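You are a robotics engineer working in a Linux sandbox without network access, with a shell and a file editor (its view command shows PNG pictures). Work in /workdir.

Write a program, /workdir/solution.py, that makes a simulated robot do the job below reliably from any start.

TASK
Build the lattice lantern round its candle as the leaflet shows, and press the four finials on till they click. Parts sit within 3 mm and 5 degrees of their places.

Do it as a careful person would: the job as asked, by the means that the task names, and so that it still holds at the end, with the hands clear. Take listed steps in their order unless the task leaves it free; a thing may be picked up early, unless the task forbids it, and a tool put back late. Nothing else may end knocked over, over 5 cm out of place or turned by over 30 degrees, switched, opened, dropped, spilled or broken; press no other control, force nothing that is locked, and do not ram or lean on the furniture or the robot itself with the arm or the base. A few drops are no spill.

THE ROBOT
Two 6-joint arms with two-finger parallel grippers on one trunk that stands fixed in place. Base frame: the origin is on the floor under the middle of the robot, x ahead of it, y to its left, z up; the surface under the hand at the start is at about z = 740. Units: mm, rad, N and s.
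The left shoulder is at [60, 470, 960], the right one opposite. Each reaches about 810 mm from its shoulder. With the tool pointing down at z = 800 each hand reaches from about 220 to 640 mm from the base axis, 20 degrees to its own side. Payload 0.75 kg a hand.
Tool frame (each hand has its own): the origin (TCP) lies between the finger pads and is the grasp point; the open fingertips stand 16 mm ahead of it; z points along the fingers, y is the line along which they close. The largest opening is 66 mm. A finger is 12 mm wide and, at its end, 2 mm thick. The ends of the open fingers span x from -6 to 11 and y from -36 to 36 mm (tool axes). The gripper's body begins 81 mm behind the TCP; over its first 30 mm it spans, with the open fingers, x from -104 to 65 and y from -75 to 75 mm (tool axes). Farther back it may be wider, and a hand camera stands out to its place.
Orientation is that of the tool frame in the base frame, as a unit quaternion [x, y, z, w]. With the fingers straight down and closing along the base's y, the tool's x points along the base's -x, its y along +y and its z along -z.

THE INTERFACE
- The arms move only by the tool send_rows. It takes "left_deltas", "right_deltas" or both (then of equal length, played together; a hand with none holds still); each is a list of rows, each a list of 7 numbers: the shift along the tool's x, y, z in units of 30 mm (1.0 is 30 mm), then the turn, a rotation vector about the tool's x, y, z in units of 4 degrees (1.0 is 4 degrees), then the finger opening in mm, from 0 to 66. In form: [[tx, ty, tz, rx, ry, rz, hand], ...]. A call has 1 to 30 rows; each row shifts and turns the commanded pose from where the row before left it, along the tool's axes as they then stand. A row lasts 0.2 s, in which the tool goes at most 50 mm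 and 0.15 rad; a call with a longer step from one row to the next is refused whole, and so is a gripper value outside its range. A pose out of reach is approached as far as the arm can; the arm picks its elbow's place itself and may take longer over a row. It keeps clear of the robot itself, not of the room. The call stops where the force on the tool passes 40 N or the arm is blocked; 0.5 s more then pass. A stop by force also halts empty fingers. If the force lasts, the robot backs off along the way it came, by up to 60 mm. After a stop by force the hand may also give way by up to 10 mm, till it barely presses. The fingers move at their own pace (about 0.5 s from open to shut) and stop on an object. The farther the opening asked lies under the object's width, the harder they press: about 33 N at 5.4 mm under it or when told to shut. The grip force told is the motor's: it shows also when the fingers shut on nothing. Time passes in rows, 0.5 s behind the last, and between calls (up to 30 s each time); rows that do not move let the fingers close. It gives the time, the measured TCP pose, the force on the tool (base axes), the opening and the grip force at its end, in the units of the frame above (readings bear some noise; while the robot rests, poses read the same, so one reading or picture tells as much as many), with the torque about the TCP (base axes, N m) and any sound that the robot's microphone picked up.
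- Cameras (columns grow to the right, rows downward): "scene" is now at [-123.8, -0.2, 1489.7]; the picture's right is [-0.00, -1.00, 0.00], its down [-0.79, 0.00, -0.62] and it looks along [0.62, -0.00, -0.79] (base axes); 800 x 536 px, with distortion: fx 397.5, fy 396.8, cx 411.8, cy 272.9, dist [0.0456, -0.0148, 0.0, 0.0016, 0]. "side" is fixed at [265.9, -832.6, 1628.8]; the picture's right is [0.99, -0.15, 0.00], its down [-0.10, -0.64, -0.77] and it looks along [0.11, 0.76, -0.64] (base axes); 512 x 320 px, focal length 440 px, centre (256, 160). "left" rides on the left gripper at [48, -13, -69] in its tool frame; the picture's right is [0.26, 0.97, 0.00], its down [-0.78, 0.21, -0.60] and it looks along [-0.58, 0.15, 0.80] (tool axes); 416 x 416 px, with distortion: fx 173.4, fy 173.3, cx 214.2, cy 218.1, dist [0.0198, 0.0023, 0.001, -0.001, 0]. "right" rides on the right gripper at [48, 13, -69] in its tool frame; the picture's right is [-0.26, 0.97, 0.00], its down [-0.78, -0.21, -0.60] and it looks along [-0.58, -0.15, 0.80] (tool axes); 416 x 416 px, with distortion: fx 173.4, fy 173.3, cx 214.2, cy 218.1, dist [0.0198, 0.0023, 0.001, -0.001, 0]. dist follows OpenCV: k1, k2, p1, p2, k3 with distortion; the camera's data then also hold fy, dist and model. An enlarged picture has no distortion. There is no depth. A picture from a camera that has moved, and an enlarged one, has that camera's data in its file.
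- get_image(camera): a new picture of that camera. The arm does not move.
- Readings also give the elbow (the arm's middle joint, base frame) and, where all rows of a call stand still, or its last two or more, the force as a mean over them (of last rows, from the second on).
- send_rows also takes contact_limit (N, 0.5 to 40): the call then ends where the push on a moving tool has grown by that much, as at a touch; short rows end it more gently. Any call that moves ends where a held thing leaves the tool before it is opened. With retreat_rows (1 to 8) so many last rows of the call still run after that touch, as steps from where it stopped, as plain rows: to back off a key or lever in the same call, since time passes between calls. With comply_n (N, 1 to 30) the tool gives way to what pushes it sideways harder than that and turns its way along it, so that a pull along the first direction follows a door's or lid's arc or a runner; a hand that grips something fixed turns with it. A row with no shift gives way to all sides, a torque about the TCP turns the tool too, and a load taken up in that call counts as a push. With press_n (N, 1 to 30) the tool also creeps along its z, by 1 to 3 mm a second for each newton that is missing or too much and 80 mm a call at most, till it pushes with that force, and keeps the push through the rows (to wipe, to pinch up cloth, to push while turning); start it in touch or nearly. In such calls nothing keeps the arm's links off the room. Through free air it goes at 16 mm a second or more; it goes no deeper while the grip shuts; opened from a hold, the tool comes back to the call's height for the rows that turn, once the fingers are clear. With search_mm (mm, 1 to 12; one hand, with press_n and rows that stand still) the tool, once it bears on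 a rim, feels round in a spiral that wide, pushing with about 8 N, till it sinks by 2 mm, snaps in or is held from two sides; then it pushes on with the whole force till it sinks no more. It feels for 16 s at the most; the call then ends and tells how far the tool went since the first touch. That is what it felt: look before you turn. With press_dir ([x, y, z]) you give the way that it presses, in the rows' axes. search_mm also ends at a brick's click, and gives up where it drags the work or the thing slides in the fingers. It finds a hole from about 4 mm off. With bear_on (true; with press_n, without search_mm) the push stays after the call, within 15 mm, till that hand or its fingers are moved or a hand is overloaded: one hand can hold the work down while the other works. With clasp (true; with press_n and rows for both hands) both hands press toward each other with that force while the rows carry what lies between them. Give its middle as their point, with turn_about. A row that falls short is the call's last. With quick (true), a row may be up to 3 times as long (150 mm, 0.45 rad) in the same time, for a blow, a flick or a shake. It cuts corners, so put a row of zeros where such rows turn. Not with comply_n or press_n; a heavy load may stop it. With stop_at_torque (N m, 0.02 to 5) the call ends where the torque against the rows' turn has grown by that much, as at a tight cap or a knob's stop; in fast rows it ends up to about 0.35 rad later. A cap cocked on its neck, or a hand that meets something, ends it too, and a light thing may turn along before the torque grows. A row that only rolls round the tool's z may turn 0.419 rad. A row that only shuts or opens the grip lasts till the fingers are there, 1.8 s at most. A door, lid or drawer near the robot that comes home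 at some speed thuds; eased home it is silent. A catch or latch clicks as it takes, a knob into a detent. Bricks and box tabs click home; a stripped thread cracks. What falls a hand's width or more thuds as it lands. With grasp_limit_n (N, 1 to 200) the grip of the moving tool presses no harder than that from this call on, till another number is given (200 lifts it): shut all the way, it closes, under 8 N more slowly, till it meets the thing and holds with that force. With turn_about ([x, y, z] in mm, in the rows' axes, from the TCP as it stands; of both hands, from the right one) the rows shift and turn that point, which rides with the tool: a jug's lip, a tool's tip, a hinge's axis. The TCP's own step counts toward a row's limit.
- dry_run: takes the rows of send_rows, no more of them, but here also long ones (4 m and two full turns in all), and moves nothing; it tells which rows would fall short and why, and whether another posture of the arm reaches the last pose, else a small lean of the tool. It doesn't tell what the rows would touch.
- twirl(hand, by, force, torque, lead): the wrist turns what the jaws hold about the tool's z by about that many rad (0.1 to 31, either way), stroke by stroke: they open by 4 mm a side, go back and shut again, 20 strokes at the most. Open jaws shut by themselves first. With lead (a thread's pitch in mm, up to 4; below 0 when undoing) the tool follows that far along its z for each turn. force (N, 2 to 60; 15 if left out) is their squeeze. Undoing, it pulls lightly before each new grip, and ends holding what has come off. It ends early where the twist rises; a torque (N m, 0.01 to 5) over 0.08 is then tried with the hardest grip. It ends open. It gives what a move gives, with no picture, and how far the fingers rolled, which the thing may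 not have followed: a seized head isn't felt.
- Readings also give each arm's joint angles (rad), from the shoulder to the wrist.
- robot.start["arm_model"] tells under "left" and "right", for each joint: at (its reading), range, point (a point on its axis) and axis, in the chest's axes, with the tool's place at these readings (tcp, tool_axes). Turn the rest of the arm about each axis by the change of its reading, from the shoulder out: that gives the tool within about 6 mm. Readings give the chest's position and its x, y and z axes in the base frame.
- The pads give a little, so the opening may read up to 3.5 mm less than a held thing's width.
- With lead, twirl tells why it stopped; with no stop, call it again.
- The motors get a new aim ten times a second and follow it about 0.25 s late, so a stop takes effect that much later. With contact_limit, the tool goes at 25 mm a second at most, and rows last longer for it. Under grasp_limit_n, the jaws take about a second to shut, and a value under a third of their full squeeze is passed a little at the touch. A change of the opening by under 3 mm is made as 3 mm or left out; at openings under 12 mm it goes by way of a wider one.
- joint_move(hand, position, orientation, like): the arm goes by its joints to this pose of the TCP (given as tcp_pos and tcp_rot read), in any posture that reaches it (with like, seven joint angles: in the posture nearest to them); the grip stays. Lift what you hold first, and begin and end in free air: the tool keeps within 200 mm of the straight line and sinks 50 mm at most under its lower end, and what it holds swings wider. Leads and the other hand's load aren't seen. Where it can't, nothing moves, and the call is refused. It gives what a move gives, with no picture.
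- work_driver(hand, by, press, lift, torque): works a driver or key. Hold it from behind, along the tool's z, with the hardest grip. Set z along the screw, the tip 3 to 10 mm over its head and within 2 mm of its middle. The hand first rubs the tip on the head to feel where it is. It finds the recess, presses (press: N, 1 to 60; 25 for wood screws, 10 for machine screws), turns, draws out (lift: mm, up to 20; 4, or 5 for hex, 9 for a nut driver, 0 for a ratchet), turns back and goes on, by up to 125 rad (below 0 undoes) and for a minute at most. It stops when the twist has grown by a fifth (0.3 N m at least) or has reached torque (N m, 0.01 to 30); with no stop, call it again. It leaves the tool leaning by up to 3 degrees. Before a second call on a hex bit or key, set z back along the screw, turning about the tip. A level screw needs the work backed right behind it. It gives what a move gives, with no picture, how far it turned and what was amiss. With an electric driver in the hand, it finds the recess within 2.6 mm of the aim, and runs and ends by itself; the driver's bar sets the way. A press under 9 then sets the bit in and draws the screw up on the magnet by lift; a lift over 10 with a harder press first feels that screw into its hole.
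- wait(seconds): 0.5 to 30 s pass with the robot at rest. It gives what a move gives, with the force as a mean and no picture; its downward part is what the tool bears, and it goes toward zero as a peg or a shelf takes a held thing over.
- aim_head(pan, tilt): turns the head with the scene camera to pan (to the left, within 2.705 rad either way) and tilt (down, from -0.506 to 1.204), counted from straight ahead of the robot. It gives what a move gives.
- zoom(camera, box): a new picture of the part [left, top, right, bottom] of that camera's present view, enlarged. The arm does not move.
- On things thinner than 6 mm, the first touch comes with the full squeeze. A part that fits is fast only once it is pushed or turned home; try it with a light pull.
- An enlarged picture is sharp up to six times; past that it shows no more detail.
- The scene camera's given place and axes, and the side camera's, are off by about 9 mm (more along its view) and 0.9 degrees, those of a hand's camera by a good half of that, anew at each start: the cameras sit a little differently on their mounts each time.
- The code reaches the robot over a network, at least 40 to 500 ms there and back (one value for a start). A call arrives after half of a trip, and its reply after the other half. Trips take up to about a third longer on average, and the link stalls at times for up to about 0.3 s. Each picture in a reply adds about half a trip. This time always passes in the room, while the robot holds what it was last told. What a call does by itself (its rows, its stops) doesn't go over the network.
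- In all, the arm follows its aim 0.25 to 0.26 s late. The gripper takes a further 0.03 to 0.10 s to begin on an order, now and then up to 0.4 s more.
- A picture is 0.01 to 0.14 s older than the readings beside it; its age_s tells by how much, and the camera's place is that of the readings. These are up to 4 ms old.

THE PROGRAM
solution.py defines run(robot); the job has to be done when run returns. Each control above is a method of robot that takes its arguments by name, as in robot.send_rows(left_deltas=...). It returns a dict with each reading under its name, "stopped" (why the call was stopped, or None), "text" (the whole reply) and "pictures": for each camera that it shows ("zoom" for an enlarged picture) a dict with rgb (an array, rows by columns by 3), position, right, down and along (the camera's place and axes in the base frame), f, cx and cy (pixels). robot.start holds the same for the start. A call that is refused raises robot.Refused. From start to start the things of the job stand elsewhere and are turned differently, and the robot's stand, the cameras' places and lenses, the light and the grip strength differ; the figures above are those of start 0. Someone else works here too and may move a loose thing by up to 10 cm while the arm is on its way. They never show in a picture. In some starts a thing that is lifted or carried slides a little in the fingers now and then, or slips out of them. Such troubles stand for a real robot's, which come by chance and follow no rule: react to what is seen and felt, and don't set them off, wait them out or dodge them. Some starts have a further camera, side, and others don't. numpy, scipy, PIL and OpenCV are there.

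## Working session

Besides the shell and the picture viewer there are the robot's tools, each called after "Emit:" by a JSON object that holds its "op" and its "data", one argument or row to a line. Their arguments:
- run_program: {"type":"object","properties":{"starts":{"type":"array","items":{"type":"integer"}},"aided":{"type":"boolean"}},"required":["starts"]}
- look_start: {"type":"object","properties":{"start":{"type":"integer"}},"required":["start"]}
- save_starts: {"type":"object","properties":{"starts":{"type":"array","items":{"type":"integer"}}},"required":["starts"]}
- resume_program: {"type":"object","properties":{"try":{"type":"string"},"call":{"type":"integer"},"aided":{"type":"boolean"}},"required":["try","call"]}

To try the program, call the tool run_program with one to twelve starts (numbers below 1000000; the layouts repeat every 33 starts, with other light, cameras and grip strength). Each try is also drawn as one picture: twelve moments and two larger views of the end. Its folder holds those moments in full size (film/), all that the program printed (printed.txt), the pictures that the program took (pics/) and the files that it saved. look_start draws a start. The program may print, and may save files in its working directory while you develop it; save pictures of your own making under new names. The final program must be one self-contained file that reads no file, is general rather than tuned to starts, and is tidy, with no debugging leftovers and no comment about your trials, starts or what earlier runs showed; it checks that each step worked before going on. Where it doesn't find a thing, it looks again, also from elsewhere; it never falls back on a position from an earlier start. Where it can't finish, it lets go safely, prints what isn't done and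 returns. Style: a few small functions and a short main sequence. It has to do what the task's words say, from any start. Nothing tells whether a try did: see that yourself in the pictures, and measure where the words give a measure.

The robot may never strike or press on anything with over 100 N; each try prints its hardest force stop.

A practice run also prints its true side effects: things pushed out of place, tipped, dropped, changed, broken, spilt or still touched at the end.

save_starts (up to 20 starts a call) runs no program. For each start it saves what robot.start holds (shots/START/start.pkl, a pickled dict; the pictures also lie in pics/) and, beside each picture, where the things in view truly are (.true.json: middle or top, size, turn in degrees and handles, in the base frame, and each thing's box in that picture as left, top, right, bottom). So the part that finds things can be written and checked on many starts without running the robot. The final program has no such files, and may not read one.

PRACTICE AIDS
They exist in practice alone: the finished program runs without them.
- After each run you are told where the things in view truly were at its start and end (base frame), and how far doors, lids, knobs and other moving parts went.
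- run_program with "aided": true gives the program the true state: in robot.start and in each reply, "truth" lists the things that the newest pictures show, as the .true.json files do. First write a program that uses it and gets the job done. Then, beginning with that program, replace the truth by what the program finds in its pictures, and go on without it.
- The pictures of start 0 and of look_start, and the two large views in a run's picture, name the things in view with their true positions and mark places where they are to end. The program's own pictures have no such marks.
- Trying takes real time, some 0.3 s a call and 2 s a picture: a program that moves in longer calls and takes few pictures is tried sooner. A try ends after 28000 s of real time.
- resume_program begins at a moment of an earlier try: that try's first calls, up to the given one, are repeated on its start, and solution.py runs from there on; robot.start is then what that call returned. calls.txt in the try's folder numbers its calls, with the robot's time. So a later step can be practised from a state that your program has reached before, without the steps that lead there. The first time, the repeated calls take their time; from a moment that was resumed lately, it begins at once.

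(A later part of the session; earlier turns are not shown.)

```bash
cd /workdir; wc -l src/*; cat src/50_arm.py src/60_room.py
```

```text
   75 src/10_geometry.py
  100 src/20_shapes.py
   90 src/22_parts.py
  134 src/30_vision.py
  105 src/40_search.py
  254 src/45_bench.py
  200 src/50_arm.py
  151 src/60_room.py
  213 src/65_plan.py
  329 src/70_handle.py
   86 src/90_main.py
   29 src/98_debug.py
 1766 total


# ---------------------------------------------------------------- an arm

UPPER_ARM, FOREARM, HAND = np.array([59.55, 0, 300]), 300.0, 199.8
LOWEST = np.array([-2.0, -1.7, 0.52, -2.6, 0.15, -2.95])  # the joint ranges in which the arm moves well
HIGHEST = np.array([2.0, 1.19, 2.9, 2.6, 2.1, 2.95])
LEVERS = np.array([550, 550, 400, 250, 300, 100])  # about how far a joint moves a held part, per rad
PLAY = np.array([5, 13, 6.5, 3, 2, 5]) * 1e-3  # about how far friction leaves a joint behind its aim
SCATTER = np.array([1, 2, 4, 2.3, 4, 2.3]) * 1e-3  # how closely a joint comes to rest there
FOREARM_SHAPE = Shape().block(38, -30, FOREARM)
STIFFNESS = np.array([110, 330, 330, 55, 105, 25]) * 1e3  # N mm per rad


def hand_spheres(opening, sign):
    """Spheres (x, y, z, radius) that cover the hand, in its own frame."""
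    spheres = []
    for z, side in itertools.product((15, 12, 8, 3, -4, -12, -21, -31, -41, -50), (-1, 1)):
        radius = min(1 + 0.165 * (16 - z), 8.5)
        half = min(5 + 0.33 * (16 - z), 22) - radius
        spheres += [(1 + x, side * (opening / 2 + 0.085 * (16 - z) + radius), z, radius) for x in (-half, 0, half)]
    spheres += [(x, y, -68, 14) for x in (-9, 9) for y in range(-56, 57, 14)]
    spheres += [(x, y, z, 20) for x in (-8, 8) for y in (-18, 18) for z in (-92, -115)]
    spheres += [(x, y, -104, 21) for x in (-45, -68, -86) for y in (-7, 7)]
    spheres += [(49, 13 * sign, -68, 14), (30, 13 * sign, -68, 8)]
    return np.array(spheres + [(0, 0, z, 34) for z in (-145, -170, -200)])


class Arm:
    """Kinematics with what has been learnt of this arm's errors, and moves that allow for its friction."""

    def __init__(self, robot, side):
        self.robot, self.side, self.sign = robot, side, -1 if side == "left" else 1
        self.shoulder = np.array([60.0, -470.0 * self.sign, 960.0])
        self.errors = np.zeros(15)  # of the joints' zeros, the shoulder's place and the camera's mount
        self.read(robot.start)
        self.lens = View(robot.start["pictures"][side])
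        self.mount = inv(self.nominal(self.q)) @ self.lens.pose
        self.opening = min(self.width, 66.0)
        self.play, self.clicked, self.other, self.load, self.mishaps = PLAY.copy(), False, None, None, []
        self.lose_aim()

    def links(self, q):
        q = np.moveaxis(q * [self.sign, 1, 1, self.sign, 1, self.sign], -1, 0)
        elbow = pose(self.shoulder) @ turn("z", q[0]) @ turn("y", q[1]) @ pose(UPPER_ARM) @ turn("y", q[2])
        wrist = elbow @ shift(z=FOREARM) @ turn("z", q[3]) @ turn("y", q[4]) @ turn("z", q[5])
        return elbow, wrist @ shift(z=HAND)

    def nominal(self, q):
        return self.links(q)[1]

    def tool(self, q=None, errors=None):
        errors = self.errors if errors is None else errors
        return pose(errors[6:9]) @ self.nominal((self.q if q is None else q) + errors[:6])

    def camera(self, q=None, errors=None):
        return self.tool(q, errors) @ self.mount @ from_twist((self.errors if errors is None else errors)[9:])

    def joints_for(self, tool):
        """The joint readings that give a tool pose, or an array of them; a stretched elbow if out of reach."""
        wrist = tool[..., :3, 3] - HAND * tool[..., :3, 2] - self.shoulder - self.errors[6:9]
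        x, y, z = np.moveaxis(wrist, -1, 0)
        length, crook = np.linalg.norm(UPPER_ARM), np.arctan2(UPPER_ARM[0], UPPER_ARM[2])
        bend = np.arccos(np.clip((x * x + y * y + z * z - length ** 2 - FOREARM ** 2) / (2 * length * FOREARM), -1, 1))
        waist = np.arctan2(y, x)
        lift = np.arctan2(np.hypot(x, y), z) - np.arctan2(FOREARM * np.sin(bend), length + FOREARM * np.cos(bend))
        m = turn("y", -lift - bend) @ turn("z", -waist) @ tool
        q = np.stack([waist, lift - crook, bend + crook, np.arctan2(m[..., 1, 2], m[..., 0, 2]),
                      np.arccos(np.clip(m[..., 2, 2], -1, 1)), np.arctan2(m[..., 2, 1], -m[..., 2, 0])], -1)
        return q * [self.sign, 1, 1, self.sign, 1, self.sign] - self.errors[:6]

    def locate(self, told, doubt):
        """Corrects the joint readings, which are so doubtful, by a reading of the tool's pose."""
        back, noise = inv(self.nominal(self.q)), np.array([0.1] * 3 + [1e-3] * 3)
        rates = np.array([to_twist(back @ m) for m in self.nominal(self.q + 1e-5 * np.eye(6))]).T / 1e-5 / noise[:, None]
        self.q = self.q + np.linalg.solve(rates.T @ rates + np.eye(6) / doubt ** 2,
                                          rates.T @ (to_twist(back @ told) / noise))

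    def read(self, reply):
        self.q = np.delete(np.array(reply[self.side + "_joint angles"], float), 2)
        self.width, self.reply = reply[self.side + "_grip_width"], reply
        self.locate(pose(reply[self.side + "_tcp_pos"], Rotation.from_quat(reply[self.side + "_tcp_rot"]).as_matrix()), 6e-4)

    def send(self, aims):
        """One row for each aim."""
        poses = self.nominal(np.vstack([self.aim, *aims]))
        units = np.array([30.0] * 3 + [4 * DEG] * 3)
        rows = [[*map(float, to_twist(step) / units), float(self.opening)] for step in inv(poses[:-1]) @ poses[1:]]
        for first in range(0, len(rows), 30):
            try:
                self.read(self.robot.send_rows(**{self.side + "_deltas": rows[first:first + 30]}))
            except self.robot.Refused as refusal:
                raise Trouble(refusal) from None
            heard = self.reply["text"].partition("heard:")[2].partition("\n")[0]
            for sound in re.findall("snap|click|pop", heard):
                self.clicked = sound != "pop"  # a finial pops as it comes loose again
            trace("HEARD", heard) if heard else None
            if self.reply["stopped"]:
                self.lose_aim()
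                raise Trouble(self.reply["stopped"])
        self.aim = np.array(aims[-1])

    def lose_aim(self):
        self.aim = self.q.copy()
        self.doubt = np.array([np.diag([8e-3, 0.2 * play]) ** 2 for play in PLAY])

    def follow(self, path, speed=30.0, free=True):
        """Runs smoothly from where the arm is through these joint poses, at up to so many mm a row.

        Each joint is led by its play. In free air, what the joints did improves the estimate of it."""
        path = np.vstack([self.q, path])
        steps = np.array([apart(a, b) for a, b in zip(self.nominal(path[:-1]), self.nominal(path[1:]))])
        length = np.r_[0, np.cumsum(np.maximum(steps[:, 0] / speed, steps[:, 1] / min(0.11, speed / 200)) + 1e-9)]
        calls = int(length[-1] / 17) + 1
        rows = int(length[-1] * 1.57 / calls) + 4 if calls == 1 else 30
        eased = (np.arange(calls)[:, None] + np.sin(np.arange(1, rows + 1) / rows * QUARTER) ** 2).ravel() / calls
        wanted = np.array([np.interp(eased * length[-1], length, q) for q in path.T]).T
        travel = np.ptp(path, axis=0)
        ways = np.sign(np.diff(np.vstack([path[0], wanted]), axis=0)) * np.minimum(travel / SCATTER, 1)
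        leads = itertools.accumulate(ways * self.play, lambda a, b: 0.4 * a + 0.6 * b, initial=self.aim - self.q)
        self.send(wanted + list(leads)[1:])
        trace("   FORCE", self.reply[self.side + "_force"]) if free and np.linalg.norm(self.reply[self.side + "_force"]) > 6 else None
        if free:
            self.learn_play(ways[-1], travel)

    def learn_play(self, way, travel):
        """A Kalman filter on each moved joint's aim and play."""
        for j in np.flatnonzero((abs(way) == 1) | (PLAY < 1.7 * SCATTER)):
            self.doubt[j] += np.diag([0.02 * travel[j] + 4e-4, 0.01 * PLAY[j]]) ** 2
            surprise, effect = self.q[j] - self.aim[j] + way[j] * self.play[j], np.array([1, -way[j]])
            gain = self.doubt[j] @ effect / (effect @ self.doubt[j] @ effect + SCATTER[j] ** 2)
            self.doubt[j] -= np.outer(gain, effect @ self.doubt[j])
            self.aim[j] += gain[0] * surprise
            self.play[j] = np.clip(self.play[j] + gain[1] * surprise, 0.3 * PLAY[j], 2.5 * PLAY[j])

    def line(self, tool, speed=15.0, free=True):
        """Moves the tool straight to a pose."""
        start = self.tool()
        twist = to_twist(inv(start) @ tool)
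        count = int(np.linalg.norm(twist[:3]) / 5 + np.linalg.norm(twist[3:]) / 0.05) + 1
        path = self.joints_for(np.array([start @ from_twist(twist * (k + 1) / count) for k in range(count)]))
        if path[:, 2].min() < 0.35 or abs(np.diff(np.vstack([self.q, path]), axis=0)).max() > 0.5:
            raise Trouble("a pose is out of reach")
        self.follow(path, speed, free)

    def settle(self, tool, tip=(0, 0, 0), within=(0.8, 0.8, 1.5)):
        """Corrects the pose until a point that rides with the tool is where it should be; false if held back."""
        for attempt in range(6):
            miss = apply(self.tool(), tip) - apply(tool, tip)
            trace("   settle", miss)
            if (abs(miss) < within).all():
                break
            if attempt and np.linalg.norm(miss) > 7:
                return False
            self.line(tool, 5.0)
        return True

    def press(self, tool, tip, force):
        """Aims each joint so far past a tool pose that a point pushes straight down with this force."""
        q = self.joints_for(tool)
        heights = apply(self.nominal(q + 1e-5 * np.eye(7, 6)), [tip])[:, 0, 2]
        lead = force * (heights[6] - heights[:6]) / 1e-5 / STIFFNESS
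        aim = q + lead + self.play * np.tanh(3 * lead / self.play)
        self.send([*np.linspace(self.aim, aim, 6)[1:], aim])

    def grip(self, opening):
        self.opening = float(np.clip(opening, 0, 66))
        self.send([self.aim] * 3)

    def relax(self):
        """Takes the load off the joints, so that the hand neither creeps on nor jumps when it opens."""
        self.send([*np.linspace(self.aim, self.q, 4)[1:], self.q])

    def view(self, points=None, margin=8):
        """The hand camera's picture of these points, or of all that it sees."""
        self.lens.pose, size = self.camera(), np.array(self.lens.image.shape[1::-1])
        pixels = np.clip([[0, 0], size] if points is None else self.lens.project(points), 8, size - 8)
        half = np.clip(np.ptp(pixels, axis=0).max() / 2 + margin, size[0] / 12, size[0] / 2)
        middle = np.clip((pixels.min(0) + pixels.max(0)) / 2, half, size - half)
        box = [int(v) for v in (*(middle - half), *(middle + half))]
        view = View(self.robot.zoom(camera=self.side, box=box)["pictures"]["zoom"])
        trace("   creep", to_twist(inv(self.nominal(self.q) @ self.mount) @ view.pose) / spread(1, 1, 1, 1, 1, 1))
        self.locate(view.pose @ inv(self.mount), 0.02)  # the joints creep while the arm rests
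        view.pose = self.camera()
        return view

    def body(self):
        """The shapes and poses of hand and forearm."""
        elbow = pose(self.errors[6:9]) @ self.links(self.q + self.errors[:6])[0]
        return [(hand_shape(self.width), self.tool()), (FOREARM_SHAPE, elbow)]

    def holding(self):
        return [(self.load.shape, self.tool() @ self.load.hold)] if self.load else []

    def spheres(self, q, *openings):
        """Centres and radii of spheres that cover hand and forearm, for an array of joint poses."""
        elbow, tool = (pose(self.errors[6:9]) @ link for link in self.links(q + self.errors[:6]))
        hand = np.unique(np.vstack([hand_spheres(opening, self.sign) for opening in openings]), axis=0)
        forearm = apply(elbow, [(0, 0, z) for z in range(60, 280, 40)])
        return np.concatenate([apply(tool, hand[:, :3]), forearm], -2), np.r_[hand[:, 3], [38] * 6]


# ---------------------------------------------------------------- moving about without touching

def obstacles(bench, *left_out):
    """The things, with the table, the robot's deck, the leaflet behind and what stands on the next table."""
    room = (Shape().block(2000, TABLE - 100, TABLE).block((200, 700), TABLE, 845)
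            .block((600, 300), TABLE, TABLE + 45, (600, bench.high[1] + 335)))
    return [*bench.placed(*left_out), (room, np.eye(4)), (LEAFLET, bench.leaflet @ shift(z=5))]


def clearance(centres, radii, placed):
    """For each set of spheres, its distance from the nearest thing, up to 30 mm."""
    gaps = np.full(centres.shape[:-1], 30.0)
    for shape, where in placed:
        corners = corners_of([(shape, where)])
        near = ((centres > corners.min(0) - 68) & (centres < corners.max(0) + 68)).all(-1)
        gaps[near] = np.minimum(gaps[near], shape.distance(apply(inv(where), centres[near]))
                                - np.broadcast_to(radii, gaps.shape)[near])
    return gaps.min(-1)


def slack(q):
    """How far joint poses are inside the ranges."""
    return np.minimum(q - LOWEST, HIGHEST - q).min(-1)


def route(arm, goal, placed):
    """Joint poses from the arm's to the goal that keep it and its load clear, also of the other arm."""
    def gaps_along(path):
        gaps = clearance(*arm.spheres(path, max(arm.width, 1)), placed)
        if arm.load:
            points = np.vstack([arm.load.shape.points[::3], *arm.load.shape.hulls])
            gaps = np.minimum(gaps, clearance(apply(arm.tool(path) @ arm.load.hold, points), 0, placed))
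        return gaps

    placed, ends = [*placed, *arm.other.body(), *arm.other.holding()], np.array([arm.q, goal])
    allowed = np.minimum(gaps_along(ends), 20) - 1
    rng = np.random.default_rng(0)
    raises = rng.uniform((-0.15, -0.9, -0.1, 0, -0.4, 0), (0.15, -0.2, 0.6, 0, 0.2, 0), (200, 2, 6))
    raises *= np.maximum(rng.uniform(-0.2, 1, (200, 2, 1)), 0)
    best = (-np.inf, 0, None)
    for raised in sorted(raises, key=lambda option: abs(option).sum()):
        vias = np.vstack([arm.q, np.clip(ends + raised, np.minimum(LOWEST, ends), np.maximum(HIGHEST, ends)), goal])
        path = np.vstack([np.linspace(a, b, int((abs(b - a) * LEVERS).max() / 10) + 2)[1:]
                          for a, b in zip(vias, vias[1:])])
        gaps, from_ends = gaps_along(path), (abs(path[:, None] - ends) * LEVERS).max(2)
        spare = (gaps - np.minimum((allowed + 0.2 * from_ends).min(1), 19)).min()
        if spare > best[0]:
            best = (spare, gaps.min(), path)
        if spare >= 0:
            break
    if best[0] < 0: trace("   route", best[0], best[1], allowed)
    if best[1] < min(allowed.min() - 2, 4):
        raise Trouble("there is no clear way")
    return best[2]


def travel(arm, tool, placed):
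    arm.follow(route(arm, arm.joints_for(tool), placed), 25 if arm.load else 35)


def parked(arm):
    return shift(240, -540 * arm.sign, 1080) @ turn("y", np.pi)


def park(arm, bench):
    """Takes the arm aside; where that fails, it rises a little and tries again."""
    for attempt in range(4):
        with contextlib.suppress(Trouble):
            if attempt:
                arm.line(shift(z=25) @ arm.tool(), 10, free=False)
        with contextlib.suppress(Trouble):
            if apart(arm.tool(), parked(arm))[0] > 60:
                travel(arm, parked(arm), obstacles(bench))
            return
    raise Trouble(f"the {arm.side} arm cannot get clear")


def clear_the_view(arm):
    """Folds the arm aside before anything is known about the table: up first, then round."""
    goal = arm.joints_for(parked(arm))
    above = np.r_[arm.q[0], goal[1:]]
    arm.follow(np.vstack([np.linspace(arm.q, above, 20), np.linspace(above, goal, 20)]))


# ---------------------------------------------------------------- learning an arm's errors

PRIOR = np.r_[[0.035] * 6, 15, 15, 6, 3, 3, 3, [0.5 * DEG] * 3]


def camera_rates(arm, q):
    back = inv(arm.camera(q))
    return np.array([to_twist(back @ arm.camera(q, arm.errors + step)) for step in np.diag(PRIOR) * 1e-3]).T * 1e3


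def lookouts(arm, targets, distances, placed, count=500, tilt=1.0, ahead=-15):
    """Joint poses in which the hand camera sees one of the targets, well clear of everything."""
    rng = np.random.default_rng(1)
    tools = (turn("z", rng.uniform(-np.pi, np.pi, count)) @ turn("y", np.pi - rng.uniform(0, tilt, count))
             @ turn("z", rng.uniform(-np.pi, np.pi, count)))
    aims = tools[:, :3, 2] * rng.uniform(*distances, (count, 1)) + ahead * tools[:, :3, 0]
    tools[:, :3, 3] = np.array(targets)[rng.integers(len(targets), size=count)] - aims
    q = arm.joints_for(tools)
    q = q[(slack(q) > 0.05) & (abs(q[:, 3]) < 1.5)]
    return q[clearance(*arm.spheres(q, 66), placed) > 29]


def fit_errors(arm, looks, expected):
    """Fits the arm's errors to (joints, camera pose, weight) looks; gives their information and each misfit."""
    for _ in range(3):
        known, pull, misfits = np.eye(15), (expected - arm.errors) / PRIOR, []
        for q, seen, weight in looks:
            rate, miss = camera_rates(arm, q), to_twist(inv(arm.camera(q)) @ seen)
            known += rate.T @ weight @ rate
            pull += rate.T @ weight @ miss
            misfits.append(miss @ weight @ miss)
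        arm.errors = arm.errors + PRIOR * np.linalg.solve(known, pull)
    return known, misfits


def calibrate(arm, bench):
    """Looks at the racks and the base from several sides, and fits the arm's errors to what it saw."""
    marks = bench.placed("loose")
    targets = [middle_of([mark]) for mark in marks if mark[0] in (BASE, POST_RACK, PANE_RACK)]
    options = list(lookouts(arm, targets, (180, 230), obstacles(bench), 1200))[:120]
    rates = [camera_rates(arm, q) for q in options]
    floor, expected = np.diag(spread(0.4, 0.4, 0.4, 0.12, 0.12, 0.12) ** 2), arm.errors
    known, looks = np.eye(15), []
    for _ in range(20):
        gains = [np.linalg.slogdet(known + r.T @ inv(floor) @ r)[1] - abs(q - arm.q).sum() / 2
                 for q, r in zip(options, rates)]
        goal, _ = options.pop(np.argmax(gains)), rates.pop(np.argmax(gains))
        travel(arm, arm.tool(goal), obstacles(bench))
        view, rate = arm.view(), camera_rates(arm, arm.q)
        sigma = np.sqrt(np.diag(rate @ inv(known) @ rate.T + 4 * floor))
        cover = [*arm.body(), *bench.placed("fixed", "racked", "built")]
        move, quality, information = max((match([view], marks, view.pose, sigma * scale, cover) for scale in (1, 2)),
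                                         key=lambda fit: fit[1])
        trace("calib", arm.q, quality, to_twist(inv(view.pose) @ move @ view.pose) / spread(1, 1, 1, 1, 1, 1))
        if quality > 0.45:
            looks.append((arm.q, inv(move) @ view.pose, inv(inv(information + np.diag(sigma ** -2)) + floor)))
            known, misfits = fit_errors(arm, looks, expected)
            while len(looks) > 3 and max(misfits) > 40:
                trace("   outlier", np.array(misfits))
                del looks[np.argmax(misfits)]
                known, misfits = fit_errors(arm, looks, expected)
        if len(looks) == 7:
            trace("errors", arm.errors / PRIOR, np.array(misfits))
            return
    raise Trouble(f"the {arm.side} hand's camera could not be matched to the table")
```

```bash
cd /workdir; cat src/65_plan.py src/70_handle.py
```

```text
# ---------------------------------------------------------------- choosing hand, grip and place

def pinches(spots, yaws, tilts, beyond=5.0):
    """Tool poses in a part's frame whose fingertips reach so far beyond a spot on it."""
    return np.array([yaw @ pose(spot) @ turn("y", np.pi - tilt * DEG) @ shift(z=beyond - 16)
                     for yaw in yaws for spot in spots for tilt in tilts])


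class Handling:
    """How a part is held: the turns that leave it the same, its grips, its width between the fingers,
    their room to either side, and how deep it goes into its place."""

    def __init__(self, twins, grips, width, room, depth, best_tilt=10):
        self.twins, self.grips, self.width, self.opening, self.depth = twins, grips, width, width + 2 * room, depth
        self.rise = depth + (12 if depth > 100 else 20)
        x, _, z = apply(grips, [(0, 0, 11)])[:, 0].T
        self.costs = ((np.arccos(-grips[:, 2, 2]) / DEG - best_tilt) / 45) ** 2 + (x / 35) ** 2 + (z - z.min()) / 14


HANDLING = {
    BASE: Handling(SQUARE, np.vstack([pinches([(0, 0, 22.7 + 5 * np.sin(tilt * DEG))], ROUND[:6], [tilt], 0)
                                      for tilt in range(0, 61, 10)]), 58, 4, 0),
    SOCKET: Handling(ROUND, pinches([(0, 0, 15)], ROUND[:1], range(0, 61, 10)), 48, 8, 6),
    CANDLE: Handling(ROUND, pinches([(0, 0, 30), (0, 0, 37)], ROUND[:1], range(0, 71, 10)), 37, 9, 19),
    POST: Handling(SQUARE[:1], pinches([(0, 0, 102), (0, 0, 112)], SQUARE, range(0, 61, 5)), 20, 7, 15),
    PANE: Handling(SQUARE[::2], pinches([(x, 0, z) for x in (-19.5, 0, 19.5) for z in (108, 116, 124)], SQUARE[:1],
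                                        range(0, 49, 4)), 5, 7, 130),
    CROWN: Handling(SQUARE, pinches([(x, y, 7) for x in (-15, 0, 15) for y in (-53, 53)], SQUARE[:1],
                                    range(0, 51, 10), 4.0), 34, 8, 25),
    GRILLE: Handling(SQUARE, pinches([(0, 0, 22)], ROUND[:6], range(0, 61, 10)), 20, 8, 6),
    FINIAL: Handling(ROUND, np.vstack([pinches([(0, 0, 10)], ROUND[:1], range(20, 141, 10), 3.0),
                                       pinches([(0, 0, 10)], ROUND[:1], range(80, 141, 15), 3.0) @ SQUARE[2]]),
                     18, 7, 11, 50)}
# The fingertips astride a finial's round cap, and so far above it.
HOVER = 5.0
ASTRIDE = Handling(ROUND, np.array([shift(z=17.2 + HOVER) @ turn("x", lean * DEG) @ turn("y", np.pi + tilt * DEG)
                                    @ shift(-1, 0, -21.7) for lean in range(-24, 25, 4) for tilt in (-8, 0, 8)]),
                   8, 0, 0, 0)
ASTRIDE.costs += 30 * ASTRIDE.grips[:, 2, 0] ** 2 + 6 * ASTRIDE.grips[:, 2, 1] ** 2
STAND_OFF = 40.0
LIFT = 42.0
REGRASP = 2.0  # the cost of putting a part down and taking it anew


def grip_costs(arms, how, where, rise, *groups):
    """For each arm, twin and grip on a part at this pose: what it costs to get there, to back off and
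    to rise from there, and then what each group of obstacles adds."""
    tools = where @ how.twins[:, None] @ how.grips
    tools = np.array([tools, tools @ shift(z=-15), tools @ shift(z=-STAND_OFF),
                      shift(z=min(rise, 20)) @ tools, shift(z=rise) @ tools])
    costs = np.zeros((1 + len(groups), len(arms), *tools.shape[1:3]))
    for k, arm in enumerate(arms):
        q = arm.joints_for(tools)
        spare = slack(q).min(0)
        able = (spare > 0) & (np.ptp(q, axis=0).max(-1) < 1.0)
        costs[0, k] = np.where(able, 12 * np.maximum(0.45 - spare, 0) ** 2 + how.costs / 2, np.inf)
        for tool in arm.mishaps:
            costs[0, k] += 2 * np.exp(-np.square((tools[0] - tool) * [3, 3, 3, 1 / 40]).sum((-2, -1)))
        for first in range(0, able.sum() if groups else 0, 300):
            twins, grips = np.argwhere(able)[first:first + 300].T
            spheres = arm.spheres(q[:, twins, grips], how.width, how.opening)
            for cost, placed in zip(costs[1:, k], groups):
                gap = clearance(*spheres, placed).min(0)
                cost[twins, grips] = np.where(gap > 1, (np.maximum(9 - gap, 0) / 6) ** 2, np.inf)
    return costs


class Move:
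    """The cheapest way to take a thing and to put it at a goal with one grip."""

    def __init__(self, arms, thing, how, goal, taking, putting):
        costs = taking.min(1) + putting.min(1)
        a, g = np.unravel_index(costs.argmin(), costs.shape)
        first, last = how.twins[taking[a, :, g].argmin()], how.twins[putting[a, :, g].argmin()]
        self.arm, self.thing, self.how, self.cost = arms[a], thing, how, costs[a, g]
        self.grip, self.goal = first @ how.grips[g], goal @ last @ inv(first)


def spare_places(bench, shape, keep_free):
    """Where a part can be put down: in its rack, or on the bare table near the robot."""
    if shape in RACKS:
        return bench.slots(shape)
    radius = np.linalg.norm(corners_of([(shape, np.eye(4))])[:, :2], axis=1).max()
    cells = GRID[::5, ::5].reshape(-1, 3) + [0, 0, TABLE + 8]
    inside = np.minimum(cells[:, :2] - bench.low, bench.high - cells[:, :2]).min(1) > max(radius + 20, 50)
    gaps = np.min([bench.room[::5, ::5].ravel()] + [other.distance(apply(inv(where), cells))
                                                    for other, where in [*bench.placed(), *keep_free]], 0)
    reach = np.hypot(cells[:, 0] - 60, abs(cells[:, 1]) - 470)
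    merit = np.where(inside & (gaps > radius + 15) & bench.shows(cells),
                     np.minimum(gaps - radius, 55) - abs(reach - 420) / 6, -np.inf)
    places = []
    while merit.max() > -np.inf and len(places) < 5:
        places.append(shift(*cells[merit.argmax(), :2]))
        merit[np.linalg.norm(cells - cells[merit.argmax()], axis=1) < 70] = -np.inf
    return [place @ rest for place in places for rest in PUT_DOWN[shape]]


def awkward_move(bench, arms, finial, places):
    """Fetches a finial that lies too far off for the usual grips, with the best of many skewed ones."""
    rng, count, placed = np.random.default_rng(0), 20000, obstacles(bench, finial)
    lean, skew, tilt = rng.uniform((-15, -33, 45), (15, 33, 135), (count, 3)).T * DEG
    grips = turn("z", lean) @ turn("x", skew) @ turn("y", tilt) @ shift(z=-14) @ SQUARE[2 * rng.integers(2, size=count)]
    grips[:, 2, 3] += rng.uniform(6, 15, count)
    costs = grip_costs(arms, Handling(ROUND[:1], grips, 18, 6, 0, 90), finial.pose, LIFT, placed).sum(0)
    best = np.argsort(costs.min((0, 1)))[:40]
    how = Handling(ROUND[:1], grips[best], 18, 6, 0, 90)
    return min((Move(arms, finial, how, place, costs[..., best], grip_costs(arms, how, place, LIFT, placed).sum(0))
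                for place in places), key=lambda move: move.cost)


def next_move(bench, arms, parts, seats, keep_free=()):
    """The first move of the cheapest order in which like parts get to their seats, directly or by way of
    a spare place. With something to keep free, it is the move to a spare place."""
    shape, places = parts[0].shape, [part.pose for part in parts] + seats
    how, starts, ends = HANDLING[shape], frozenset(range(len(parts))), frozenset(range(len(parts), len(places)))
    groups = [obstacles(bench, *parts)] + [[(shape, place)] for place in places]
    places += spare_places(bench, shape, keep_free)

    @functools.lru_cache(None)
    def costs_at(k):
        return grip_costs(arms, how, places[k], how.rise if k in ends else LIFT, *groups)

    @functools.lru_cache(None)
    def among(k, others):
        taken = any(np.linalg.norm((places[k] - places[i])[:3, 3]) < 15 for i in others)
        return costs_at(k)[[0, 1] + [2 + i for i in others]].sum(0) + (np.inf if taken else 0)

    @functools.lru_cache(None)
    def leg(i, j, others):
        return (among(i, others).min(1) + among(j, others).min(1)).min()

    @functools.lru_cache(None)
    def cheapest(filled):
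        orders = []
        for i, j in itertools.product(filled & starts, ends - filled):
            others = filled - {i}
            ways = [(np.inf if keep_free else leg(i, j, others), j)]
            if ways[0][0] > REGRASP + 1:
                ways += [(leg(i, k, others) + min(leg(k, j, others), 20 if keep_free else np.inf) + REGRASP, k)
                         for k in range(len(groups) - 1, len(places))]
            cost, first = min(ways)
            orders.append((min(cost, 50 + len(filled & starts)) + cheapest(others | {j})[0], i, first))
        return min(orders, default=(0,))

    total, i, j = cheapest(starts)
    move = Move(arms, parts[i], how, places[j], among(i, starts - {i}), among(j, starts - {i}))
    trace("plan", shape.name, total, i, j - len(parts), move.cost, move.arm.side, np.arccos(-move.grip[2, 2]) / DEG)
    if shape is FINIAL and (move.cost == np.inf or among(i, starts - {i}).min() > 4):
        move = min(move, awkward_move(bench, arms, parts[i], places[len(groups) - 1:]), key=lambda option: option.cost)
        trace("awkward", move.cost)
    if move.cost == np.inf:
        raise Trouble(f"no hand can move the {shape.name}")
    return move


def pressing_move(bench, arms, finial):
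    costs = grip_costs(arms, ASTRIDE, finial.pose, 5, obstacles(bench, finial)).sum(0)
    if costs.min() == np.inf:
        raise Trouble("no hand can press a finial")
    return Move(arms, finial, ASTRIDE, finial.pose, costs, costs)


def slide_path(start, goal):
    angle, way = heading(goal @ inv(start)), (goal - start)[:3, 3] * [1, 1, 0]
    return [pose(start[:3, 3] + share * way) @ turn("z", share * angle) @ pose(axes=start[:3, :3])
            for share in np.linspace(0, 1, 12)]


def gap_to_base(path, thing):
    points = apply(inv(np.array(path)), apply(thing.pose, thing.shape.points))
    return BASE.distance(points * [1, 1, 0] + [0, 0, 9]).min()


def in_the_way(bench, path):
    """The loose things that the base would touch on this path, or that no hand could get at beside the lantern."""
    return [thing for thing in bench.all("loose") if gap_to_base(path, thing) < 8
            or gap_to_base(path[-1:], thing) < {FINIAL: 50, GRILLE: 25}.get(thing.shape, 12)]


def rate_sites(bench, arms):
    """Sites for the base between the racks, each with the cost of putting in posts and panes there."""
    racks = bench.all(POST_RACK, PANE_RACK)
    middle = np.mean([rack.pose[1, 3] for rack in racks]) + 20
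    for x, y, angle in itertools.product((95, 115, 135), range(-40, 41, 20), np.arange(6) * 15 * DEG):
        site, total = shift(bench.low[0] + x, middle + y, TABLE) @ turn("z", angle), 0
        if any(gap_to_base([site], rack) < 8 for rack in racks):
            continue
        for shape, groups in ((POST, []), (PANE, [[(POST, site @ seat) for seat in SEATS[POST]]])):
            how, starts = HANDLING[shape], [thing.pose for thing in bench.all(shape)] + bench.slots(shape)
            takings, puttings = (np.array([grip_costs(arms, how, where, rise, *groups).sum(0).min(1) for where in places])
                                 for places, rise in ((starts, LIFT), (site @ np.array(SEATS[shape]), how.rise)))
            direct = np.minimum((takings[:, None] + puttings).min((2, 3)), 50)
            costs = np.minimum(direct[:4], direct.min(0) + 2 * REGRASP)
            total += costs[linear_sum_assignment(costs)].sum()
        yield total, site


def choose_site(bench, arms, sites):
    """The move that brings the base to the best of the rated sites that it can be slid to."""
    start, how, options = bench.base.pose, HANDLING[BASE], []
    for total, site in sites:
        site = min(site @ SQUARE, key=lambda twin: apart(start, twin)[1])
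        path = slide_path(start, site)
        if all(gap_to_base(path, rack) > 2 for rack in bench.all(POST_RACK, PANE_RACK)):
            options.append((total + 0.7 * len(in_the_way(bench, path)), path[-1]))
    for total, site in sorted(options, key=lambda option: option[0]):
        both = sum(grip_costs(arms, how, where, 5, obstacles(bench, bench.base, "loose")).sum(0) for where in (start, site))
        if both.min() < np.inf:
            trace("site", total, site[:2, 3], heading(site) / DEG % 90, both.min())
            return Move(arms, bench.base, how, site, both, both)
    raise Trouble("the base cannot be brought within reach")


# ---------------------------------------------------------------- taking and putting

def sight(bench, arm, thing):
    """The pose of a thing as this arm reckons it, from its hand's camera; it is matched with what it sits in."""
    group, sigma = [thing], PROPPED if thing.shape is CROWN else ON_TABLE
    if thing.state == "racked":
        group = [part for part in bench.all(thing.shape) if part.state == "racked"] + bench.all(RACKS[thing.shape][0])
    if thing.state == "built" and thing.shape is FINIAL:
        group += bench.all(CROWN)
    if len(group) > 1:
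        sigma = spread(2.5, 2.5, 2, 0.4, 0.4, 0.4)
    body, known = [(part.shape, part.pose) for part in group], [*arm.body(), *bench.placed(*group)]
    view, pivot = arm.view(corners_of([(thing.shape, thing.pose)]), 20), pose(middle_of([(thing.shape, thing.pose)]))
    move, quality, _ = match([view], body, pivot, sigma, known)
    trace("sight", thing.shape.name, quality, to_twist(inv(pivot) @ move @ pivot) / spread(1, 1, 1, 1, 1, 1))
    snap("sight", view, moved(move, body), known)
    if quality < 0.38:
        raise Trouble(f"the {thing.shape.name} is not where it was")
    return move @ thing.pose


def holds(move):
    return move.arm.opening == 0 and max(move.how.width - 4.5, 2) < move.arm.width < move.how.opening - 2


def approach(bench, move):
    """Brings the open hand to its grip on a thing, guided by its camera; gives the thing's pose."""
    arm, thing = move.arm, move.thing
    arm.grip(move.how.opening)
    travel(arm, thing.pose @ move.grip @ shift(z=-STAND_OFF), obstacles(bench))
    where = sight(bench, arm, thing)
    arm.line(where @ move.grip @ shift(z=-22))
    arm.line(where @ move.grip, 5)
    if not arm.settle(where @ move.grip):
        raise Trouble(f"the {arm.side} hand is held back")
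    return where


def grasp(bench, move):
    """Closes the hand on a thing; gives the thing's pose in the hand."""
    where = approach(bench, move)
    hold = inv(move.arm.tool()) @ where
    move.arm.grip(0)
    trace("grasp", move.arm.width, to_twist(hold @ move.grip) / spread(1, 1, 1, 1, 1, 1), move.grip[:3, 3])
    if not holds(move):
        raise Trouble(f"the fingers did not close on the {move.thing.shape.name}")
    return shift(y=-(hold @ move.grip)[1, 3]) @ hold


PADS = shift(z=9)
# How far the seat, the part in the fingers and the watching camera may be from where they are thought to be.
DOUBTS = np.r_[spread(4, 4, 1.2, 0.4, 0.4, 1.5), spread(2, 0.3, 2, 0.6, 6, 0.6), spread(2, 2, 2, 0.5, 0.5, 0.5)]
BIAS = np.diag(spread(0.12, 0.12, 0.12, 0.08, 0.08, 0.08) ** 2)  # what even a perfect match may be off by


class Load:
    """A part in a hand, on its way to a goal. Poses are as that arm reckons them: the offset leads there
    from the bench's frame, the skew from the other arm's, and the hold is the part's pose in the hand."""

    def __init__(self, bench, move):
        self.bench, self.arm, self.shape = bench, move.arm, move.thing.shape
        self.foot = (0, 0, -15 if self.shape is POST else 0)
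        self.first_hold, self.slips = grasp(bench, move), np.zeros((3, 6))
        self.aim_at(move.thing.pose)

    def aim_at(self, goal):
        """Notes the things that the part goes into at its goal, how deep, and where its foot enters."""
        self.goal, self.seat, self.depth, self.outcome = goal, [], 0, "put"
        x, y, z = apply(inv(self.bench.base.pose), goal[:3, 3])
        if max(abs(x), abs(y)) < 75 and z > 15:
            self.seat, self.depth, self.outcome = self.bench.all("built"), HANDLING[self.shape].depth, "built"
        elif any(apart(slot, goal)[0] < 8 for slot in self.bench.slots(self.shape)):
            self.seat, self.depth = self.bench.all(RACKS[self.shape][0], "racked"), 15 if self.shape is POST else 30
        self.mouth = shift(z=self.depth) @ goal @ pose(self.foot)
        self.correct(self.slips * [[-1], [0], [-1]])

    def correct(self, step):
        self.slips += step.reshape(3, 6)
        self.offset, slid, self.skew = (pivot @ from_twist(slip) @ inv(pivot)
                                        for pivot, slip in zip((self.mouth, PADS, self.mouth), self.slips))
        self.hold = slid @ self.first_hold

    def over(self, height, aside=(0, 0)):
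        """The tool pose that puts the part so far over its goal."""
        return shift(*aside, height) @ self.offset @ self.goal @ inv(self.hold)

    def miss(self):
        """How far the part's foot is from its goal sideways and upward, and how much the part is tilted."""
        now, goal = self.arm.tool() @ self.hold, self.offset @ self.goal
        way = apply(now, self.foot) - apply(goal, self.foot)
        return np.hypot(*way[:2]), way[2], np.linalg.norm(now[:3, 2] - goal[:3, 2])

    def told(self):  # trace
        now, goal = self.arm.tool() @ self.hold, self.offset @ self.goal  # trace
        return np.r_[apply(now, self.foot) - apply(goal, self.foot), to_twist(now @ inv(goal))[3:] / DEG]  # trace

    def watch(self):
        """Brings the other hand's camera to where it sees the most of the part; gives the arms that see it."""
        def merit(eye):
            rays = (points - eye) / np.linalg.norm(points - eye, axis=1, keepdims=True)
            return ConvexHull(np.vstack([rays, [0, 0, 0]])).volume * in_sight(eye, points, cover).mean() ** 2

        watcher, cover = self.arm.other, self.arm.body() + self.bench.placed()
        points = apply(self.arm.tool() @ self.hold, self.shape.points[self.shape.points[:, 2] < 50])
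        swept = [part for down in np.linspace(0, self.depth + 22, 3)
                 for part in moved(shift(z=-down), self.arm.body() + self.arm.holding())]
        options = lookouts(watcher, [self.mouth[:3, 3]], (110, 240), obstacles(self.bench) + swept, 4000, 1.35, 20)[:80]
        self.arm.relax()
        for q in sorted(options, key=lambda q: -merit(watcher.camera(q)[:3, 3]))[:3]:
            with contextlib.suppress(Trouble):
                travel(watcher, watcher.tool(q), obstacles(self.bench))
                watcher.relax()
                trace("watch", len(options), watcher.camera()[:3, 3] - self.mouth[:3, 3], q)
                return [watcher, self.arm]
        return [self.arm]

    def views(self, eyes, points):
        views = [eye.view(points) for eye in eyes]
        for eye, view in zip(eyes, views):
            view.pose = view.pose if eye is self.arm else self.skew @ view.pose
        return views

    def cover(self):
        """What may hide part or seat, but for these two themselves."""
        return (self.arm.body() + moved(self.skew, self.arm.other.body())
                + moved(self.offset, self.bench.placed(*self.seat)))

    def has_slid(self, eyes):
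        """Whether the part fits the pictures clearly better lower down in the fingers; the hold then follows it."""
        part, pads = self.arm.holding(), self.arm.tool() @ PADS
        views = self.views(eyes, corners_of(part + moved(shift(z=-20), part)))
        cover = self.cover() + moved(self.offset, [(thing.shape, thing.pose) for thing in self.seat])
        fits = []
        for slide in (shift(z=-down) for down in range(0, 26, 5)):
            matches = [match([view], moved(slide, part), pads, DOUBTS[6:12] + SLIGHT / 3, cover) for view in views]
            move = max(matches, key=lambda fit: fit[1])[0] @ slide
            fits.append((np.mean([fit[1] for fit in matches]), move))
            trace("      slide", -slide[2, 3], np.array([fit[1] for fit in matches]), *[(fit[0] @ slide @ pads - pads)[:3, 3].round(1) for fit in matches])
        quality, move = max(fits, key=lambda fit: fit[0])
        if quality < max(fits[0][0] + 0.05, 0.35) or (pads - move @ pads)[2, 3] < 3:
            return False
        for view in views: snap("slid", view, moved(move, part), cover)
        trace("SLID", quality, fits[0][0], (move @ pads - pads)[:3, 3])
        self.first_hold = inv(self.arm.tool()) @ move @ self.arm.tool() @ self.hold
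        self.correct(-self.slips)
        return True

    def locate(self, eyes):
        seen = self.look(eyes)
        if not (self.look(eyes) if self.has_slid(eyes) else seen) and self.seat:
            raise Trouble(f"the {self.shape.name} and its place cannot be seen")

    def look(self, eyes):
        """Corrects offset, hold and skew by these arms' pictures; tells whether part and seat were both seen."""
        arm, region = self.arm, abs(corners_of([(self.shape, np.eye(4))])).max(0) * [1, 1, 0] + [30, 30, 45]
        views = self.views(eyes, apply(self.mouth, list(itertools.product(*zip(region, -region)))))
        known, pull_back, seen = np.diag(DOUBTS ** -2), -self.slips.ravel() / DOUBTS ** 2, [not self.seat, False]
        for (eye, view), k in itertools.product(zip(eyes, views), (0, 1)):
            bodies = [moved(self.offset, [(thing.shape, thing.pose) for thing in self.seat]), arm.holding()]
            pivot, effect = (self.offset @ self.mouth, arm.tool() @ PADS)[k], np.eye(6, 18, 6 * k)
            if eye is not arm:
                effect[:, 12:], view.pose = -carried(self.mouth, pivot), self.skew @ eye.camera()
            sigma = np.sqrt(np.diag(effect @ inv(known) @ effect.T))
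            move, quality, information = refine(view, bodies[k], pivot, sigma, bodies[1 - k] + self.cover())
            trace("   refine", "holder " if eye is arm else "watcher", ("seat", "part")[k], quality, to_twist(inv(pivot) @ move @ pivot) / spread(1, 1, 1, 1, 1, 1))
            if quality > FOUND:
                weight = effect.T @ np.linalg.solve(np.eye(6) + information @ BIAS, information)
                known, seen[k] = known + weight @ effect, True
                self.correct(np.linalg.solve(known, weight @ to_twist(inv(pivot) @ move @ pivot)))
        self.correct(np.linalg.solve(known, pull_back))
        for eye, view in zip(eyes, views): view.pose = (np.eye(4) if eye is arm else self.skew) @ eye.camera(); snap("look", view, arm.holding() + moved(self.offset, [(t.shape, t.pose) for t in self.seat]), arm.body() + moved(self.skew, arm.other.body()))  # trace
        trace("   slips", *(self.slips / spread(1, 1, 1, 1, 1, 1)).round(1))
        return all(seen)

    def enters(self, eyes, aside):
        """Lowers the part from over its goal; tells whether it has gone in, a wide part with all its corners."""
        start = self.over(self.depth + 3, aside)
        self.arm.line(start, 3)
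        if not self.arm.settle(start, apply(self.hold, self.foot), (0.6, 0.6, 2)):
            return False
        trace("over", self.told())
        self.arm.line(self.over(max(self.depth - 7, 0), aside), 2, free=False)
        trace("down", self.depth - 7, self.told(), self.arm.reply[self.arm.side + "_force"])
        if self.miss()[1] > self.depth - 1.8 or self.shape not in (PANE, CROWN):
            return self.miss()[1] < self.depth - 1.8
        self.look(eyes)
        trace("entered", self.told())
        sideways, height, tilt = self.miss()
        return sideways < 2.5 and height + 50 * tilt < self.depth - 1.2

    def slides_down(self):
        for height in np.linspace(self.depth - 7, 0, (self.depth + 22) // 30 + 1)[1:]:
            self.arm.line(self.over(height), 2 if self.depth < 30 else 6, free=False)
            trace("down", round(height), self.told(), self.arm.reply[self.arm.side + "_force"])
            if self.miss()[1] > height + 7:
                return False
        return True

    def press_home(self, eyes):
        """Presses the part down lightly; tells whether it is seated."""
        for force in (4, 9):
            self.arm.press(self.over(0), apply(self.hold, self.foot), force)
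            trace("pressed", force, self.told(), self.arm.reply[self.arm.side + "_force"])
            if self.arm.clicked or self.miss()[1] < (3 if self.shape is FINIAL else 1.5):
                break
        self.arm.relax()
        self.look(eyes)
        trace("seen", self.told())
        _, height, tilt = self.miss()
        return height < min(self.depth / 2, 6) and tilt < (8 if self.shape is FINIAL else 3) * DEG

    def insert(self, beside):
        """Tries until the part has gone into its place, with a new look and a slightly other aim each time."""
        eyes, jams = self.watch(), 0
        for attempt in range(16):
            self.locate(eyes)
            if attempt == 0 and any(beside):
                self.arm.line(self.over(self.depth + 6, beside), 5)
            aside = 0.2 * np.sqrt(max(attempt - 3, 0)) * np.array([np.cos(2.4 * attempt), np.sin(2.4 * attempt)])
            entered = self.enters(eyes, aside)
            if entered and self.slides_down() and self.press_home(eyes) or self.arm.clicked:
                return
            jams += entered and self.miss()[1] < min(self.depth / 2, 20)
            if jams == 2:
                raise Stuck(f"the {self.shape.name} does not go right home")
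            self.lift(self.depth + 8)
        raise Trouble(f"the {self.shape.name} does not go in")

    def lift(self, height):
        """Draws the part straight up, if it is at its goal, until it is so high over it."""
        sideways, above, _ = self.miss()
        if sideways < 25 and above < height:
            self.arm.line(shift(z=height - above) @ self.arm.tool() if sideways > 8 else self.over(height), 6, free=False)

    def put(self, goal):
        """Carries the part to a goal; a pane arrives beside the posts' dowels, which leave it little room."""
        self.aim_at(goal)
        beside = goal[:2, 1] * np.sign(goal[:3, 1] @ (self.arm.shoulder - goal[:3, 3])) * (22 if self.depth > 100 else 0)
        travel(self.arm, self.over(self.depth + (14 if self.depth > 100 else 22), beside), obstacles(self.bench))
        if self.seat:
            self.insert(beside)
        else:
            self.locate([self.arm])
            self.arm.line(self.over(4), 4)
            self.arm.line(self.over(-0.5), 2, free=False)

    def put_back(self, origin):
        """Returns the part to where it was, or at least lowers it until it rests on something."""
        try:
            self.lift(self.depth + 12)
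            park(self.arm.other, self.bench)
            self.put(origin)
        except Trouble:
            height = np.inf
            while self.arm.tool()[2, 3] < height - 3:
                height = self.arm.tool()[2, 3]
                self.arm.line(shift(z=-8) @ self.arm.tool(), 3, free=False)


def carry(bench, move):
    """Takes a part to its goal."""
    arm, thing, origin, load = move.arm, move.thing, move.thing.pose, Load(bench, move)
    thing.state, arm.load = "held", load
    try:
        load.lift(max(LIFT, load.depth + 12))
        load.put(move.goal)
        thing.pose, thing.state = move.goal, load.outcome
    except Trouble as trouble:
        trace("TROUBLE", trouble, move.arm.width)
        if holds(move) and not (arm.clicked or isinstance(trouble, Stuck)):
            with contextlib.suppress(Trouble):
                load.put_back(origin)
        thing.pose = min(origin, move.goal, key=lambda place: apart(place, arm.tool() @ load.hold)[0])
        thing.state = "put"
        raise
    finally:
        arm.load = None


def slide_base(bench, move):
    arm = move.arm
    hold = grasp(bench, move)
    path = np.array(slide_path(arm.tool() @ hold, move.goal))
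    arm.follow(arm.joints_for(shift(z=3) @ path @ inv(hold)), 10, free=False)
    arm.line(shift(z=-0.5) @ move.goal @ inv(hold), 3, free=False)
    bench.base.pose = move.goal


def press_on(bench, move):
    """Presses a finial down, harder and harder until it clicks."""
    arm, tips = move.arm, (0, 0, 16)
    approach(bench, move)
    above = sight(bench, arm, move.thing) @ move.grip
    arm.settle(above, tips, (0.7, 0.7, 2))
    arm.line(shift(z=1 - HOVER) @ above, 1.5, free=False)
    for force in (8, 13, 18, 23, 27, 31):
        if arm.clicked:
            return
        trace("pressing", force, apply(arm.tool(), tips) - apply(shift(z=-HOVER) @ above, tips), arm.reply[arm.side + "_force"], arm.width, move.grip[2, :2])
        sunk = np.clip((above - arm.tool())[2, 3], HOVER - 2, HOVER + 5)
        arm.press(shift(z=-sunk) @ above, tips, force)
    if not arm.clicked:
        raise Trouble("there was no click")


def perform(bench, action, move):
    """Makes a move, takes the hands away and looks at the result. Grips that failed are avoided from then on."""
    arm, thing, doubtful = move.arm, move.thing, [move.thing]
    arm.clicked = False
    try:
        action(bench, move)
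    except Trouble as trouble:
        print(f"Handling the {thing.shape.name}: {trouble}.")
        arm.mishaps.append((move.goal if thing.state == "put" else thing.pose) @ move.grip)
        doubtful = bench.all(thing.shape)
    with contextlib.suppress(Trouble):
        arm.relax()
    for _ in range(2):
        with contextlib.suppress(Trouble):
            arm.grip(move.how.opening)
            break
    with contextlib.suppress(Trouble):
        arm.line(arm.tool() @ shift(z=-STAND_OFF), 10, free=False)
    thing.clicked = arm.clicked
    park(arm.other, bench)
    park(arm, bench)
    bench.survey(doubtful)
```

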